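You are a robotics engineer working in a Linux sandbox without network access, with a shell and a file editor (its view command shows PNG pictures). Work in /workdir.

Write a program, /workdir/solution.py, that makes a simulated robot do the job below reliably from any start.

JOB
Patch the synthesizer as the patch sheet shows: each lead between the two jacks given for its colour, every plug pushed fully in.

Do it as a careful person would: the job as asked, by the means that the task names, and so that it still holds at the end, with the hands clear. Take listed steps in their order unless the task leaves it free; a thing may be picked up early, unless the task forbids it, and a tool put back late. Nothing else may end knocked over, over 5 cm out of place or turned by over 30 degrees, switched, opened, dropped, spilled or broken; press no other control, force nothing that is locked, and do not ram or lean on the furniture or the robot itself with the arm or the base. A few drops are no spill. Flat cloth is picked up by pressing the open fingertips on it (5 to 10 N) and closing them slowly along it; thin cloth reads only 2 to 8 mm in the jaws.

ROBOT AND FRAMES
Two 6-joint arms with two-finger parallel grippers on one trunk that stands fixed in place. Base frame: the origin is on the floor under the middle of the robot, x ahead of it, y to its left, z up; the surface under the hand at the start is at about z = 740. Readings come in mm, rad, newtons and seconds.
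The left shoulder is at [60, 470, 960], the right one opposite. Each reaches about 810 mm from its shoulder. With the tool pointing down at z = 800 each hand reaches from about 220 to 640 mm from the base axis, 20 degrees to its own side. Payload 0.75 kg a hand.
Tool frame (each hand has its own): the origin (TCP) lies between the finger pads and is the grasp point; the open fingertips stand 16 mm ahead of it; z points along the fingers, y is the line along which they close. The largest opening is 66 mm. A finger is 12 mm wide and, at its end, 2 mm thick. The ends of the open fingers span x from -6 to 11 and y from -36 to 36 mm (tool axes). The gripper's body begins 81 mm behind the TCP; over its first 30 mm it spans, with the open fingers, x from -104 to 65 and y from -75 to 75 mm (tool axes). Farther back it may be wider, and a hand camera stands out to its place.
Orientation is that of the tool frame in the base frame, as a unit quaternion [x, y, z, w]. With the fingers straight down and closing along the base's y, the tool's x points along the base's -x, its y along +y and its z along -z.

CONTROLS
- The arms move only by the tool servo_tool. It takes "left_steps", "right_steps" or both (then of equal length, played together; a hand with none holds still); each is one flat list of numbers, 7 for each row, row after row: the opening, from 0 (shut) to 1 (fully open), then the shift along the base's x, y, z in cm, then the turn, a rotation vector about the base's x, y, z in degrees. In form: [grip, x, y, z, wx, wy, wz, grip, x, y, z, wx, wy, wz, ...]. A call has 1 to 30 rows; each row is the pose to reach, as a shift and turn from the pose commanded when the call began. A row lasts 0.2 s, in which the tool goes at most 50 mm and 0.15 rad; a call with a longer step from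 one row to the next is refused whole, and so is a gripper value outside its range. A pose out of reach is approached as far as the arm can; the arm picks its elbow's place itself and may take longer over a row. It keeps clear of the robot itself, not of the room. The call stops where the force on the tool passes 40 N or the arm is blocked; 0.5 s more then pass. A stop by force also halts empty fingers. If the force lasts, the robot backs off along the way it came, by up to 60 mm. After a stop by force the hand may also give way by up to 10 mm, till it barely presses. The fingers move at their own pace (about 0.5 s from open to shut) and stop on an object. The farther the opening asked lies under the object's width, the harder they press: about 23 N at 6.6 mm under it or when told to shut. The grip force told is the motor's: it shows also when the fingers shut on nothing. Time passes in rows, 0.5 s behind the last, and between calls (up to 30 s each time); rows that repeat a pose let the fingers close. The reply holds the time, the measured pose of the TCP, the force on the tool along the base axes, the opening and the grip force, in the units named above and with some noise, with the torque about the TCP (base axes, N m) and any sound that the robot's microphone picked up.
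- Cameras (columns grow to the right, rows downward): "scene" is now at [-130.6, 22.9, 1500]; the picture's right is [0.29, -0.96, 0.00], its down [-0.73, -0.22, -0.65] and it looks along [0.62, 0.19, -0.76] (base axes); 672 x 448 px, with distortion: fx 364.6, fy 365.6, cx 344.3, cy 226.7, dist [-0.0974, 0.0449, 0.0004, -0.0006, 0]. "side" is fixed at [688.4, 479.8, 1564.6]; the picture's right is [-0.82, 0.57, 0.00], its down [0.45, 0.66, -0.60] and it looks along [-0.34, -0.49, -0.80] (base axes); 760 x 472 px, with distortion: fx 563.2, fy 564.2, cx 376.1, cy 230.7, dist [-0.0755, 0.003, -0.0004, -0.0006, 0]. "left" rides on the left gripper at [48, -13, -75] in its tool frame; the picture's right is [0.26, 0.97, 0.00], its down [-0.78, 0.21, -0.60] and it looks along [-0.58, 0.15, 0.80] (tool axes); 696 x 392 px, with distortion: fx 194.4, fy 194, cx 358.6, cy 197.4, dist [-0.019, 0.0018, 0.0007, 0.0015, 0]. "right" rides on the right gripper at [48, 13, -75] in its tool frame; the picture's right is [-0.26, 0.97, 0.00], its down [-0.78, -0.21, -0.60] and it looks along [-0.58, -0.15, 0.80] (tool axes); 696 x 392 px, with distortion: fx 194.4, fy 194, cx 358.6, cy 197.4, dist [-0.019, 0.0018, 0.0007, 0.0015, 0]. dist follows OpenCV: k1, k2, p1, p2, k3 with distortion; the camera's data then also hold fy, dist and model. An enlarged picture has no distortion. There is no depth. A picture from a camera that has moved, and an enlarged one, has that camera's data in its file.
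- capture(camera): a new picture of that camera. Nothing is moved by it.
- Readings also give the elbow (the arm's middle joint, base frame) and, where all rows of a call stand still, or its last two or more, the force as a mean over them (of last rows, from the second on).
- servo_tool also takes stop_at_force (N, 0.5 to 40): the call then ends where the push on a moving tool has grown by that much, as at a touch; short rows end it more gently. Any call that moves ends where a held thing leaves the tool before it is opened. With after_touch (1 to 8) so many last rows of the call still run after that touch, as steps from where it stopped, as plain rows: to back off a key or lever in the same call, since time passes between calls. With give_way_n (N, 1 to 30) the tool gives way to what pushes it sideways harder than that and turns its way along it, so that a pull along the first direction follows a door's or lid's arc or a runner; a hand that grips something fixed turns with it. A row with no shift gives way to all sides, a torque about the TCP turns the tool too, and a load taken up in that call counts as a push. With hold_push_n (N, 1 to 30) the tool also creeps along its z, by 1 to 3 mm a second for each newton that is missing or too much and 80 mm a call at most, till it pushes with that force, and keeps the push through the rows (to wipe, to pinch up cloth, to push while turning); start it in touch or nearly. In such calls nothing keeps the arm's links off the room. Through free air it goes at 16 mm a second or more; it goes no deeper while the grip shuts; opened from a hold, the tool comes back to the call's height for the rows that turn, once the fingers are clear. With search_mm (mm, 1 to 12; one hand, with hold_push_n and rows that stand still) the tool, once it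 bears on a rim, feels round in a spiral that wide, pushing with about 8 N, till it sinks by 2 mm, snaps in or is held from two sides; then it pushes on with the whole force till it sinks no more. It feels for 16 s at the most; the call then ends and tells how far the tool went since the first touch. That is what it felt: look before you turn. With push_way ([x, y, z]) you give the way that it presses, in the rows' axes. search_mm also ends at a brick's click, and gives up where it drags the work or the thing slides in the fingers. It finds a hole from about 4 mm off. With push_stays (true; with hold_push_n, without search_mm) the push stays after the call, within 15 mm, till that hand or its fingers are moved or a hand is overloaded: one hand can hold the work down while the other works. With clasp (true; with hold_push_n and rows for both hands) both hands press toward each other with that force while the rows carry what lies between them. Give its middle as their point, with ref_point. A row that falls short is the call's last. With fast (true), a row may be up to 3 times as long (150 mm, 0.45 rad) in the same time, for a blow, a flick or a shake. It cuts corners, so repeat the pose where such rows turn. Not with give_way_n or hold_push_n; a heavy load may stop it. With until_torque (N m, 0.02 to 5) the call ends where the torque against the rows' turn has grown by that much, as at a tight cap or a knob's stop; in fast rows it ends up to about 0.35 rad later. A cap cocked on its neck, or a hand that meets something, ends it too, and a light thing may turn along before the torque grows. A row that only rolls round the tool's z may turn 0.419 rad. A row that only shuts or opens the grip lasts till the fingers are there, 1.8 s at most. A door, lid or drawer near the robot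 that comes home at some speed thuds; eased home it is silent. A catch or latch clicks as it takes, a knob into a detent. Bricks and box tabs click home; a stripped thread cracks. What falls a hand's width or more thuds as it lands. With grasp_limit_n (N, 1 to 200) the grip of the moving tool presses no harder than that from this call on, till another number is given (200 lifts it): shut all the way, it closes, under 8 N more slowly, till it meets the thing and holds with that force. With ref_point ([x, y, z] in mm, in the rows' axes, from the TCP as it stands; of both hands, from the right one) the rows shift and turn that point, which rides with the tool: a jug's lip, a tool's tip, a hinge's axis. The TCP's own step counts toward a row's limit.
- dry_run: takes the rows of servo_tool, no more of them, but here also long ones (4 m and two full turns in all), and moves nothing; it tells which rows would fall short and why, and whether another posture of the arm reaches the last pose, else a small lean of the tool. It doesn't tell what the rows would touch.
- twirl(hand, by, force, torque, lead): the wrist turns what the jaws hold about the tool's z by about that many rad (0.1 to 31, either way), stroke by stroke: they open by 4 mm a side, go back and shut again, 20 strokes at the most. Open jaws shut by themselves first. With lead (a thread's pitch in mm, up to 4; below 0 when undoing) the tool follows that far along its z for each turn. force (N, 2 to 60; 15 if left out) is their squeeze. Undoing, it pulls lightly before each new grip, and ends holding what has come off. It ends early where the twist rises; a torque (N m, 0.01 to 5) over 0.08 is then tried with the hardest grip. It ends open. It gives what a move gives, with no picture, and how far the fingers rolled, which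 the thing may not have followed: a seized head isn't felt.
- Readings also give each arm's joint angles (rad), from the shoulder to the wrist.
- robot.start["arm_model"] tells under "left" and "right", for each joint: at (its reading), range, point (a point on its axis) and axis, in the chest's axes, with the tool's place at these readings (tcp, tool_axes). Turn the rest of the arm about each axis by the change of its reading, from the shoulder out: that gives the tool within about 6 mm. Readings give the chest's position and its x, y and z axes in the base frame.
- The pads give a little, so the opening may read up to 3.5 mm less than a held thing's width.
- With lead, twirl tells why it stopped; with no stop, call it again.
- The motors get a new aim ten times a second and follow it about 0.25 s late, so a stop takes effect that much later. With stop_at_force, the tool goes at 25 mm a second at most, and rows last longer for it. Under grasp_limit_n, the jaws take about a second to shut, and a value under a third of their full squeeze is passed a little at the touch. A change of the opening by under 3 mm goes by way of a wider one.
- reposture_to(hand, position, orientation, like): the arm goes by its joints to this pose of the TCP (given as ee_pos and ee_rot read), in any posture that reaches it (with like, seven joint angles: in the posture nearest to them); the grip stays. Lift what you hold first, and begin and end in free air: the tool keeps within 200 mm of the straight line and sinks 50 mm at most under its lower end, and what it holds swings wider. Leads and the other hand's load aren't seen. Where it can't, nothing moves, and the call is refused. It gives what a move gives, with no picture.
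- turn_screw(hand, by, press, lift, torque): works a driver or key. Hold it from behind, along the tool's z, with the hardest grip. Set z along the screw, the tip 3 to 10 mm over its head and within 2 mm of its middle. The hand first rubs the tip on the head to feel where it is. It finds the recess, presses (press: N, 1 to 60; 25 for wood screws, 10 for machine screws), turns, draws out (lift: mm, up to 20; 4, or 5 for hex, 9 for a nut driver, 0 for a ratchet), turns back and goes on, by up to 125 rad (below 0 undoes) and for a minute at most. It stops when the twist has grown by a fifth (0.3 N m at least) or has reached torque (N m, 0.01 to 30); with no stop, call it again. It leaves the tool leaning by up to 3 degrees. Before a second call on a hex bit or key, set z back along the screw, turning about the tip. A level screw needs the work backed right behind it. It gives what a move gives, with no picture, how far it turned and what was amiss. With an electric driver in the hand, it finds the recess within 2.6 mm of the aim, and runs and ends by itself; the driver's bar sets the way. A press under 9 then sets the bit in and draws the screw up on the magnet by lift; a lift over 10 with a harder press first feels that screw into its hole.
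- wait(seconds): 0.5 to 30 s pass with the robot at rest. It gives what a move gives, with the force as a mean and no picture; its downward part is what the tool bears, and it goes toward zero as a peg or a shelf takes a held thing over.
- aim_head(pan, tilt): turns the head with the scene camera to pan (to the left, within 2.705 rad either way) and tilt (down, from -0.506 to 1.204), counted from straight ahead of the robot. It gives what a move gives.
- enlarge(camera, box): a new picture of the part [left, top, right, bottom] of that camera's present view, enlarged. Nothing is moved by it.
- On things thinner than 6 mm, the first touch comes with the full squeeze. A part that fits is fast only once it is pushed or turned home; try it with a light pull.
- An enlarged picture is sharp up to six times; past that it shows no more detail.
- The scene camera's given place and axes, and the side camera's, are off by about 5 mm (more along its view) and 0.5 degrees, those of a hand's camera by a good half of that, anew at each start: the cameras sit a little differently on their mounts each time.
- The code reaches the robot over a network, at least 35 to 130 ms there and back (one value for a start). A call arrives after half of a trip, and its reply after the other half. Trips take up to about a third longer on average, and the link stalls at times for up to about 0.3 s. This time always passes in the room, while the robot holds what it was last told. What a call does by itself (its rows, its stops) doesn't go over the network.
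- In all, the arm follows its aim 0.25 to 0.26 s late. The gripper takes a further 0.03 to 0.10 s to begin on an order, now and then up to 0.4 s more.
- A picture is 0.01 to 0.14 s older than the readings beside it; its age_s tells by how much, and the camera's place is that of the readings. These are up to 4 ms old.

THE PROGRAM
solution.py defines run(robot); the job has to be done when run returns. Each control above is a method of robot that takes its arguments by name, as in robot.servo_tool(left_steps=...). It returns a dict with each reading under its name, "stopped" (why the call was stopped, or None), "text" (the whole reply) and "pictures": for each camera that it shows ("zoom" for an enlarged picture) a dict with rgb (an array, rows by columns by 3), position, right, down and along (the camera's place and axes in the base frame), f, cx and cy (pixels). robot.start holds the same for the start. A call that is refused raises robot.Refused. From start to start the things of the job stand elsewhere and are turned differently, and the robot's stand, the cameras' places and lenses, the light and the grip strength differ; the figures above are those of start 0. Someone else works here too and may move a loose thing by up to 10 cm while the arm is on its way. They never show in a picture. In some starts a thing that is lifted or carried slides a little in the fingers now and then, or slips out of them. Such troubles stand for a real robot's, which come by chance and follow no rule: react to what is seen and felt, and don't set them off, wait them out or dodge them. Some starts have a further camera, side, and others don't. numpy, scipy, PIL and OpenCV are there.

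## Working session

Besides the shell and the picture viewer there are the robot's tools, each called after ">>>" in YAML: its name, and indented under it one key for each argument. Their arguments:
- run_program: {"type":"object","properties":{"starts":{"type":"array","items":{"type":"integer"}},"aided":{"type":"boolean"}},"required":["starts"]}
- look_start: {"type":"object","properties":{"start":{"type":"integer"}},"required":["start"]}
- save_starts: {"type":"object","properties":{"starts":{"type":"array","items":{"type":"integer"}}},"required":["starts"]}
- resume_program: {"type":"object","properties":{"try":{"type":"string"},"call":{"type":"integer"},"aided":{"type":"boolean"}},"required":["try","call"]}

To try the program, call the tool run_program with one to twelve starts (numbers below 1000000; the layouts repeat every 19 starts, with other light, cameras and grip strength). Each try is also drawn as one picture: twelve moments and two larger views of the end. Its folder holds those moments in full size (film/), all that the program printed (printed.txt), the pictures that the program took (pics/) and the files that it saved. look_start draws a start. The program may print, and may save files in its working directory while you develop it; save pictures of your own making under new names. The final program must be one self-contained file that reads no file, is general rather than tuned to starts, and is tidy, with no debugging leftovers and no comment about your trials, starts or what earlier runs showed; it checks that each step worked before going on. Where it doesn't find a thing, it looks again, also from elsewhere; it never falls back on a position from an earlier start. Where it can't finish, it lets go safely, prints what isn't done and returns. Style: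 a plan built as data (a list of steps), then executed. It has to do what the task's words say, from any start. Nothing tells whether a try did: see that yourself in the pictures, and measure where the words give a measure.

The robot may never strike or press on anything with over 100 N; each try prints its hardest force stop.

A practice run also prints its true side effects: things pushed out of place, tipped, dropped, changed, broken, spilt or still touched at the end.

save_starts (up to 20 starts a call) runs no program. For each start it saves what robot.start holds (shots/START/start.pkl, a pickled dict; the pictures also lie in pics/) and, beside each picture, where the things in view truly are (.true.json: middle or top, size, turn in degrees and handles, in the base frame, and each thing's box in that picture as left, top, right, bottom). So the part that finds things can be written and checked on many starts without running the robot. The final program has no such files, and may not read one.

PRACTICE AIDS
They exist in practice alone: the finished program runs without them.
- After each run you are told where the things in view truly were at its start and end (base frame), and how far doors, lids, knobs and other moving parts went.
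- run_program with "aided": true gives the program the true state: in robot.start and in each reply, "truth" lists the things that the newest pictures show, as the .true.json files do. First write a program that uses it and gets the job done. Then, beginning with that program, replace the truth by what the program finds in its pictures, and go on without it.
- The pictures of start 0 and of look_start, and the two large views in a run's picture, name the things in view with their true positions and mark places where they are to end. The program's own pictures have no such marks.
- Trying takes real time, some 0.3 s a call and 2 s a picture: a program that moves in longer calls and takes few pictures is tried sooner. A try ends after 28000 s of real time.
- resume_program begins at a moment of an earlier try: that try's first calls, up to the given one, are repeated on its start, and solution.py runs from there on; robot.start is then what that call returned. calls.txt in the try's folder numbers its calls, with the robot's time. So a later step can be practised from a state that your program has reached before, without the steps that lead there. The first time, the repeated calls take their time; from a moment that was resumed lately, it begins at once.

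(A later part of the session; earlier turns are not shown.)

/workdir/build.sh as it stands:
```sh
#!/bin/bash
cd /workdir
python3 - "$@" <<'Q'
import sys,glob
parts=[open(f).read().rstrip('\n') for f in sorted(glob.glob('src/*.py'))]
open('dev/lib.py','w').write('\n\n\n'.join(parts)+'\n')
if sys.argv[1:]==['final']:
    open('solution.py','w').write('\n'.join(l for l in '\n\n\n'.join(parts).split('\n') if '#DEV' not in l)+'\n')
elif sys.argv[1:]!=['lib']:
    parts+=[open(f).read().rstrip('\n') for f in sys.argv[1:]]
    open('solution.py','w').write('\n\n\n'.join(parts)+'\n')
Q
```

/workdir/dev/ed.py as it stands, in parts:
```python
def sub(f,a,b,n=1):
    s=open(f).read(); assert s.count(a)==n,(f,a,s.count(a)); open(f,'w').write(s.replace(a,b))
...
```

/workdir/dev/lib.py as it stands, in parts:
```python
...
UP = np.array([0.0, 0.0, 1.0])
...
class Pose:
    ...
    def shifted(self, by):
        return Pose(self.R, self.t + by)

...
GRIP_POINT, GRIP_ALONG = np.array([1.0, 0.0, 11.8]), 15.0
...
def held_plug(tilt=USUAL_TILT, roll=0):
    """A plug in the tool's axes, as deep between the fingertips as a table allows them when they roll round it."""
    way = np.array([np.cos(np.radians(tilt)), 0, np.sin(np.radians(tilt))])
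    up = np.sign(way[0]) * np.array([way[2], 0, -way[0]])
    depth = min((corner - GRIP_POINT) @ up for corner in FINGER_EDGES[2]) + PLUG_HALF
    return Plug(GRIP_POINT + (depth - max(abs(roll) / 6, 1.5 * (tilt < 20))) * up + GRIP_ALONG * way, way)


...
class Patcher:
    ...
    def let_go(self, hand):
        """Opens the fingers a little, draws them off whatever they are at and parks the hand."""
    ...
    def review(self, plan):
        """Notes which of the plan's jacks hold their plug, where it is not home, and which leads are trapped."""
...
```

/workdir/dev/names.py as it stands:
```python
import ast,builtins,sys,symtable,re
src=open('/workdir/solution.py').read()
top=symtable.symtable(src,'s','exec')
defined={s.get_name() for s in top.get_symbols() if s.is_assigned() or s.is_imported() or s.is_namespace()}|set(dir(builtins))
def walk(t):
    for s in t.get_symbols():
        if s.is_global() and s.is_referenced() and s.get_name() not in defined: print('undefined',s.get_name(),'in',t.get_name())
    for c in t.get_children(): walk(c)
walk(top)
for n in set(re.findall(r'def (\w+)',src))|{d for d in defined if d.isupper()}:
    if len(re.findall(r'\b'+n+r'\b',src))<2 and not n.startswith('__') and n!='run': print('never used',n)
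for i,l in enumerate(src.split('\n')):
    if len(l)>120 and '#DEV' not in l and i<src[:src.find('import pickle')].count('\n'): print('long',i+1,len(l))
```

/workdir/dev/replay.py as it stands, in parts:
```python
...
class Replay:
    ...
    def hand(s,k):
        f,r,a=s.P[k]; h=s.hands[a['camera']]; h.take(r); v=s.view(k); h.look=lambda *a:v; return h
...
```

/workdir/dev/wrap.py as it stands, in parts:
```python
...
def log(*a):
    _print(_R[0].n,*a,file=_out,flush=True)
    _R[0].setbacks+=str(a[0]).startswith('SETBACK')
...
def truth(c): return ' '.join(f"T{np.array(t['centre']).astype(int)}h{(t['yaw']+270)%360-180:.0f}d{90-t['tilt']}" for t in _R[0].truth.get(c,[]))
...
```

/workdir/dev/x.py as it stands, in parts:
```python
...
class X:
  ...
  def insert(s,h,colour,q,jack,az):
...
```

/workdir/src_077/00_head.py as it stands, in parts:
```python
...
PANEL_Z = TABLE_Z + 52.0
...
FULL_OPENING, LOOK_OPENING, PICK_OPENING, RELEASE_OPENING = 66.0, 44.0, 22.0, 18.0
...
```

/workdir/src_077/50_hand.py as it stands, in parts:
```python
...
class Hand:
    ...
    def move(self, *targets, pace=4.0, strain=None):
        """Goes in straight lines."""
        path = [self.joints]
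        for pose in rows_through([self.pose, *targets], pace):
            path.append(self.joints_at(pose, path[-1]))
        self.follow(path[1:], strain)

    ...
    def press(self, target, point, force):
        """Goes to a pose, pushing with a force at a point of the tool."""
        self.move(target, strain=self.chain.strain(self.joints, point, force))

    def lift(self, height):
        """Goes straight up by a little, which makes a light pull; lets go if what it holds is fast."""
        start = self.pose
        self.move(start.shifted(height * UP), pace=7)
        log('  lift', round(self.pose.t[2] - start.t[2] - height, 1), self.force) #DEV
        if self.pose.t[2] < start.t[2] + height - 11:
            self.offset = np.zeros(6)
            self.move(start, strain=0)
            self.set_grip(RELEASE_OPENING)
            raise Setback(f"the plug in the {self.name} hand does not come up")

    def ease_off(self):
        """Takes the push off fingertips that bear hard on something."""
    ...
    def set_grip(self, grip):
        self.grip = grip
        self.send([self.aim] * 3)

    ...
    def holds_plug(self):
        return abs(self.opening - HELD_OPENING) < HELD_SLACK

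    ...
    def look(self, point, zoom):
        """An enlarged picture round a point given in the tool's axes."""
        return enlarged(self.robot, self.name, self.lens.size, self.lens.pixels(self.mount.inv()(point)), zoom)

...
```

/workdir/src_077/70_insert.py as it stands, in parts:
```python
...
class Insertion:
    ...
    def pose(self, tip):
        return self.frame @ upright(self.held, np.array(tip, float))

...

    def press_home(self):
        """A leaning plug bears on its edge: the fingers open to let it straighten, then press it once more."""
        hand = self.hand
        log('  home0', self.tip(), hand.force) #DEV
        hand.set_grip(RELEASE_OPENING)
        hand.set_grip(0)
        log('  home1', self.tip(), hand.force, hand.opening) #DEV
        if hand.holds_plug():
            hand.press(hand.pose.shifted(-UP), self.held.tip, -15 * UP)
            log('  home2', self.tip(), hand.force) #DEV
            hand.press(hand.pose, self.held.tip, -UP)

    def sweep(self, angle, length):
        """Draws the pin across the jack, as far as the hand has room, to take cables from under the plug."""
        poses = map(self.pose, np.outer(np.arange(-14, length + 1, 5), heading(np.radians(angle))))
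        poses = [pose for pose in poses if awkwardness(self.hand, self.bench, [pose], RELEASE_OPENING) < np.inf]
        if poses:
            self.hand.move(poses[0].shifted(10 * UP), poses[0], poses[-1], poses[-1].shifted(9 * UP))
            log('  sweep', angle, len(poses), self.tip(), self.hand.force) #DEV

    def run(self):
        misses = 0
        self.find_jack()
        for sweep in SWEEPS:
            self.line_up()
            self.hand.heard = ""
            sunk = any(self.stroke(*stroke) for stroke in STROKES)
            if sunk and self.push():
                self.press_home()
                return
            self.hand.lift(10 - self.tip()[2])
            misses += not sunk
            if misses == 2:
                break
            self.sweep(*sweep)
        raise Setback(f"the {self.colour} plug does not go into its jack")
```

View /workdir/v/gate.png

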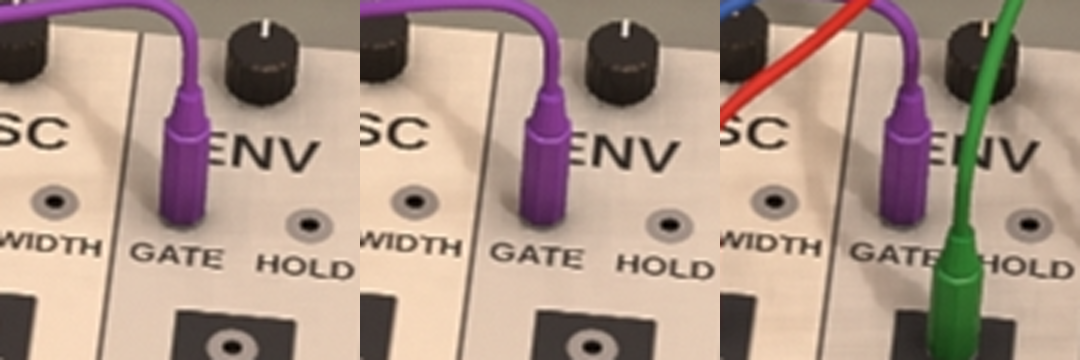

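```bash
cd /workdir && python3 - <<'E'
import sys; sys.path.insert(0,'dev')
from ed import *
s=open('src/70_insert.py').read()
a=s.index('    def press_home(self):'); b=s.index('    def sweep(self')
open('src/70_insert.py','w').write((s[:a]+s[b:]).replace('self.press_home()','self.hand.press_home(15)'))
f='src/50_hand.py'
sub(f,'''    def lift(self, height):
        """Goes straight up by a little, which makes a light pull; lets go if what it holds is fast."""
''','''    def press_home(self, force):
        """A leaning plug bears on its edge: the fingers open to let it straighten, then press it once more."""
        self.set_grip(RELEASE_OPENING)
        self.set_grip(0)
        log('  home1', self.pose.t, self.force, self.opening) #DEV
        if self.holds_plug():
            self.press(self.pose.shifted(-UP), GRIP_POINT, -force * UP)
            log('  home2', self.pose.t, self.force, self.heard) #DEV
            self.press(self.pose, GRIP_POINT, -UP)

    def lift(self, height):
        """Goes straight up by a little, which makes a light pull. A plug that is fast is pressed back and let go."""
''')
sub(f,'''            self.move(start, strain=0)
            self.set_grip(RELEASE_OPENING)
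''','''            self.move(start, strain=0)
            if self.holds_plug() and start.t[2] > PANEL_Z:
                self.press_home(20)
            self.set_grip(RELEASE_OPENING)
''')
E
grep -n "GRIP_POINT, GRIP_ALONG\|^FINGERTIPS" src/*.py; sed -n 40,60p src/00_head.py; mkdir -p shots/355 && cp runs/076_start355/start.pkl shots/355/ && ./build.sh lib && cat > /tmp/body.py <<'E'
h=p.hands[1]; h.grip,h.aim_known=0,True
log('AT',robot.r.start['text'][-200:].replace('\n',' | '))
h.look(held_plug().middle,3); log('before',truth('purple'),h.pose.t,h.force,h.opening)
try: h.lift(23)
except Setback as e: log('SB',e)
h.look(held_plug().middle,3); log('after',truth('purple'))
p.let_go(h); p.review(plan)
E
python3 dev/resume2.py 077_start355 none /tmp/body.py 60
```

```text
src/60_grasp.py:10:FINGERTIPS = np.array([2.7, 0.0, 16.0])
src/60_grasp.py:11:GRIP_POINT, GRIP_ALONG = np.array([1.0, 0.0, 11.8]), 15.0
SHEET_LEAN, DIAGRAM_SCALE, DIAGRAM_RISE = np.radians(30), 1.13, 201.0

# Outline edges of one finger in the tool's axes, y counted from its gripping face.
FINGER_EDGES = np.array([[[7.4, 2.45, 16], [15.0, 17.5, -20]],
                         [[-21.1, 5.5, -40], [-1.95, 0.4, 16]],
                         [[-1.95, 0.4, 16], [7.4, 0.4, 16]]])
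FULL_OPENING, LOOK_OPENING, PICK_OPENING, RELEASE_OPENING = 66.0, 44.0, 22.0, 18.0
HELD_OPENING, HELD_SLACK = 9.8, 1.6
TOUCH_FORCE, HOOKED_TORQUE = 7.0, 0.3

# Sections of one finger (z, x from and to, y from and to) and the hand's blocks (x, y and z, each from and to).
FINGER_SECTIONS = np.array([[-77, -26, 27, 6.5, 26], [-44, -22, 26, 6, 26], [-30, -18, 17, 4.6, 21.7],
                            [16, -2, 7.4, 0.3, 2.5]])
HAND_BLOCKS = [((-26, 22), (-75, 75), (-113, -77)), ((45, 65), (-24, 24), (-95, -75)),
               ((-104, -62), (-22, 22), (-148, -95)), ((-118, -104), (-22, 22), (-148, -115)),
               ((-35, 35), (-35, 35), (-230, -113))]

# The robot's own stand and shoulders, as upright blocks: x, y, half their width and depth, and their top.
ROBOT_POSTS = [(0, 0, 180, 600, 834), (60, 470, 105, 105, 1020), (60, -470, 105, 105, 1020)]

# The arm's joints: sag and growth of the friction band (rad for each N m of load), the band itself (rad)
```

>>> resume_program:
  try: "077_start355"
  call: 61
  aided: true

```text
start 355: the program ran to its end; ended at 123 s after 20 calls; force stops 0; side effects: none; picture: runs/078_start355/film.png
truly, at the start (base frame, mm): red patch lead middle [411.0, 89.0, 742.0]; red plug middle [363.0, 169.0, 745.0], turned 17.0 degrees; red plug middle [405.0, 182.0, 745.0], turned 17.0 degrees; blue patch lead middle [284.0, 68.0, 742.0]; blue plug middle [277.0, 163.0, 745.0], turned -9.0 degrees; blue plug middle [320.0, 155.0, 745.0], turned -9.0 degrees; yellow patch lead middle [431.0, -186.0, 742.0]; yellow plug middle [416.0, -279.0, 745.0], turned 157.0 degrees; yellow plug middle [375.0, -262.0, 745.0], turned 157.0 degrees; green patch lead middle [615.0, -333.0, 742.0]; green plug middle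 [522.0, -358.0, 745.0], turned 88.0 degrees; green plug middle [524.0, -315.0, 745.0], turned 88.0 degrees; purple patch lead middle [312.0, -210.0, 742.0]; purple plug middle [335.0, -301.0, 745.0], turned -178.0 degrees; purple plug middle [291.0, -302.0, 745.0], turned -178.0 degrees; synthesizer middle [548.0, -45.0, 767.0], turned -97.0 degrees
truly, at the end (base frame, mm): red patch lead middle [411.0, 89.0, 742.0]; red plug middle [363.0, 169.0, 745.0], turned 17.0 degrees; red plug middle [405.0, 182.0, 745.0], turned 17.0 degrees; blue patch lead middle [284.0, 68.0, 742.0]; blue plug middle [277.0, 163.0, 745.0], turned -9.0 degrees; blue plug middle [320.0, 155.0, 745.0], turned -9.0 degrees; yellow patch lead middle [431.0, -186.0, 742.0]; yellow plug middle [416.0, -279.0, 745.0], turned 157.0 degrees; yellow plug middle [375.0, -262.0, 745.0], turned 157.0 degrees; green patch lead middle [615.0, -333.0, 742.0]; green plug middle [522.0, -358.0, 745.0], turned 88.0 degrees; green plug middle [524.0, -315.0, 745.0], turned 88.0 degrees; purple patch lead middle [535.0, 14.0, 825.0]; purple plug middle [442.0, 21.0, 756.0], turned -132.0 degrees; purple plug middle [550.0, -59.0, 803.0], turned 110.0 degrees; brown mailer left front ear middle [306.0, -448.0, 741.0], turned to -0.0 degrees (shut 90.0, open 0.0)
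truly, parts that move: brown mailer left front ear turns from 90 (shut) to 0 (open) degrees: -0 at the start, -0 to -0 on the way, -0 at the end; lfo knob turns from 0 (shut) to 270 (open) degrees: 135 at the start, 135 to 135 on the way, 135 at the end; filter knob turns from 0 (shut) to 270 (open) degrees: 135 at the start, 135 to 135 on the way, 135 at the end; brown mailer left inner wall turns from 90 (shut) to 0 (open) degrees: 0 at the start, 0 to 0 on the way, 0 at the end; envelope knob turns from 0 (shut) to 270 (open) degrees: 135 at the start, 135 to 135 on the way, 135 at the end
```

```bash
cd /workdir; cut -c1-260 runs/078*/out.txt
```

```text
3   panel agree 33 [-0.2  4.9 -5.3]
3 AT ts allow a turn about the tool's z of: [1.047, -4.887] | chest position: [-0.4, -0.1, 960.1] | chest axes: [[1.0, 0.0, 0.0004], [0.0, 1.0, 0.0002], [-0.0004, -0.0002, 1.0]] | head pan, tilt: [-0.002, 0.901]
4 before T[442  24 756]h-37d36 T[552 -59 803]h-165d84 [547.4 -55.2 818.9] [-10.   -7.5   8.7] 9.5
5   lift -22.4 [ 7.6  8.6 -9.3]
8   home1 [546.1 -55.5 812.7] [-4.4 -4.2  5.1] 9.7
9   home2 [546.3 -55.6 812.8] [-7.8 -6.  28.6] 
11 SB the plug in the right hand does not come up
12 after T[442  21 756]h-42d37 T[550 -59 803]h-160d89
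20   panel agree 91 [-0.3  5.2 -5.7]
20   seat ENV GATE [-0.   0.  -0.5] 0.38
20 GONE {'ENV GATE'} {}
20 END real 45 cpu 5
```

```bash
cd /workdir && ./build.sh final && python3 dev/names.py; awk 'length>120' solution.py; wc -l solution.py; grep -n -i -E "truth|DEV|snapshot|[^_a-z]open\(|trial|earlier|pickle|imwrite" solution.py; cp -r src src_079 && cp solution.py src_079/solution_final.txt; diff src_077/solution_final.txt solution.py; md5sum solution.py
```

```text
2031 solution.py
876a877,884
>     def press_home(self, force):
>         """A leaning plug bears on its edge: the fingers open to let it straighten, then press it once more."""
>         self.set_grip(RELEASE_OPENING)
>         self.set_grip(0)
>         if self.holds_plug():
>             self.press(self.pose.shifted(-UP), GRIP_POINT, -force * UP)
>             self.press(self.pose, GRIP_POINT, -UP)
> 
878c886
<         """Goes straight up by a little, which makes a light pull; lets go if what it holds is fast."""
---
>         """Goes straight up by a little, which makes a light pull. A plug that is fast is pressed back and let go."""
883a892,893
>             if self.holds_plug() and start.t[2] > PANEL_Z:
>                 self.press_home(20)
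1693,1701d1702
<     def press_home(self):
<         """A leaning plug bears on its edge: the fingers open to let it straighten, then press it once more."""
<         hand = self.hand
<         hand.set_grip(RELEASE_OPENING)
<         hand.set_grip(0)
<         if hand.holds_plug():
<             hand.press(hand.pose.shifted(-UP), self.held.tip, -15 * UP)
<             hand.press(hand.pose, self.held.tip, -UP)
< 
1717c1718
<                 self.press_home()
---
>                 self.hand.press_home(15)
9a751b1f9e2cbcad809196f49fee9618  solution.py
```

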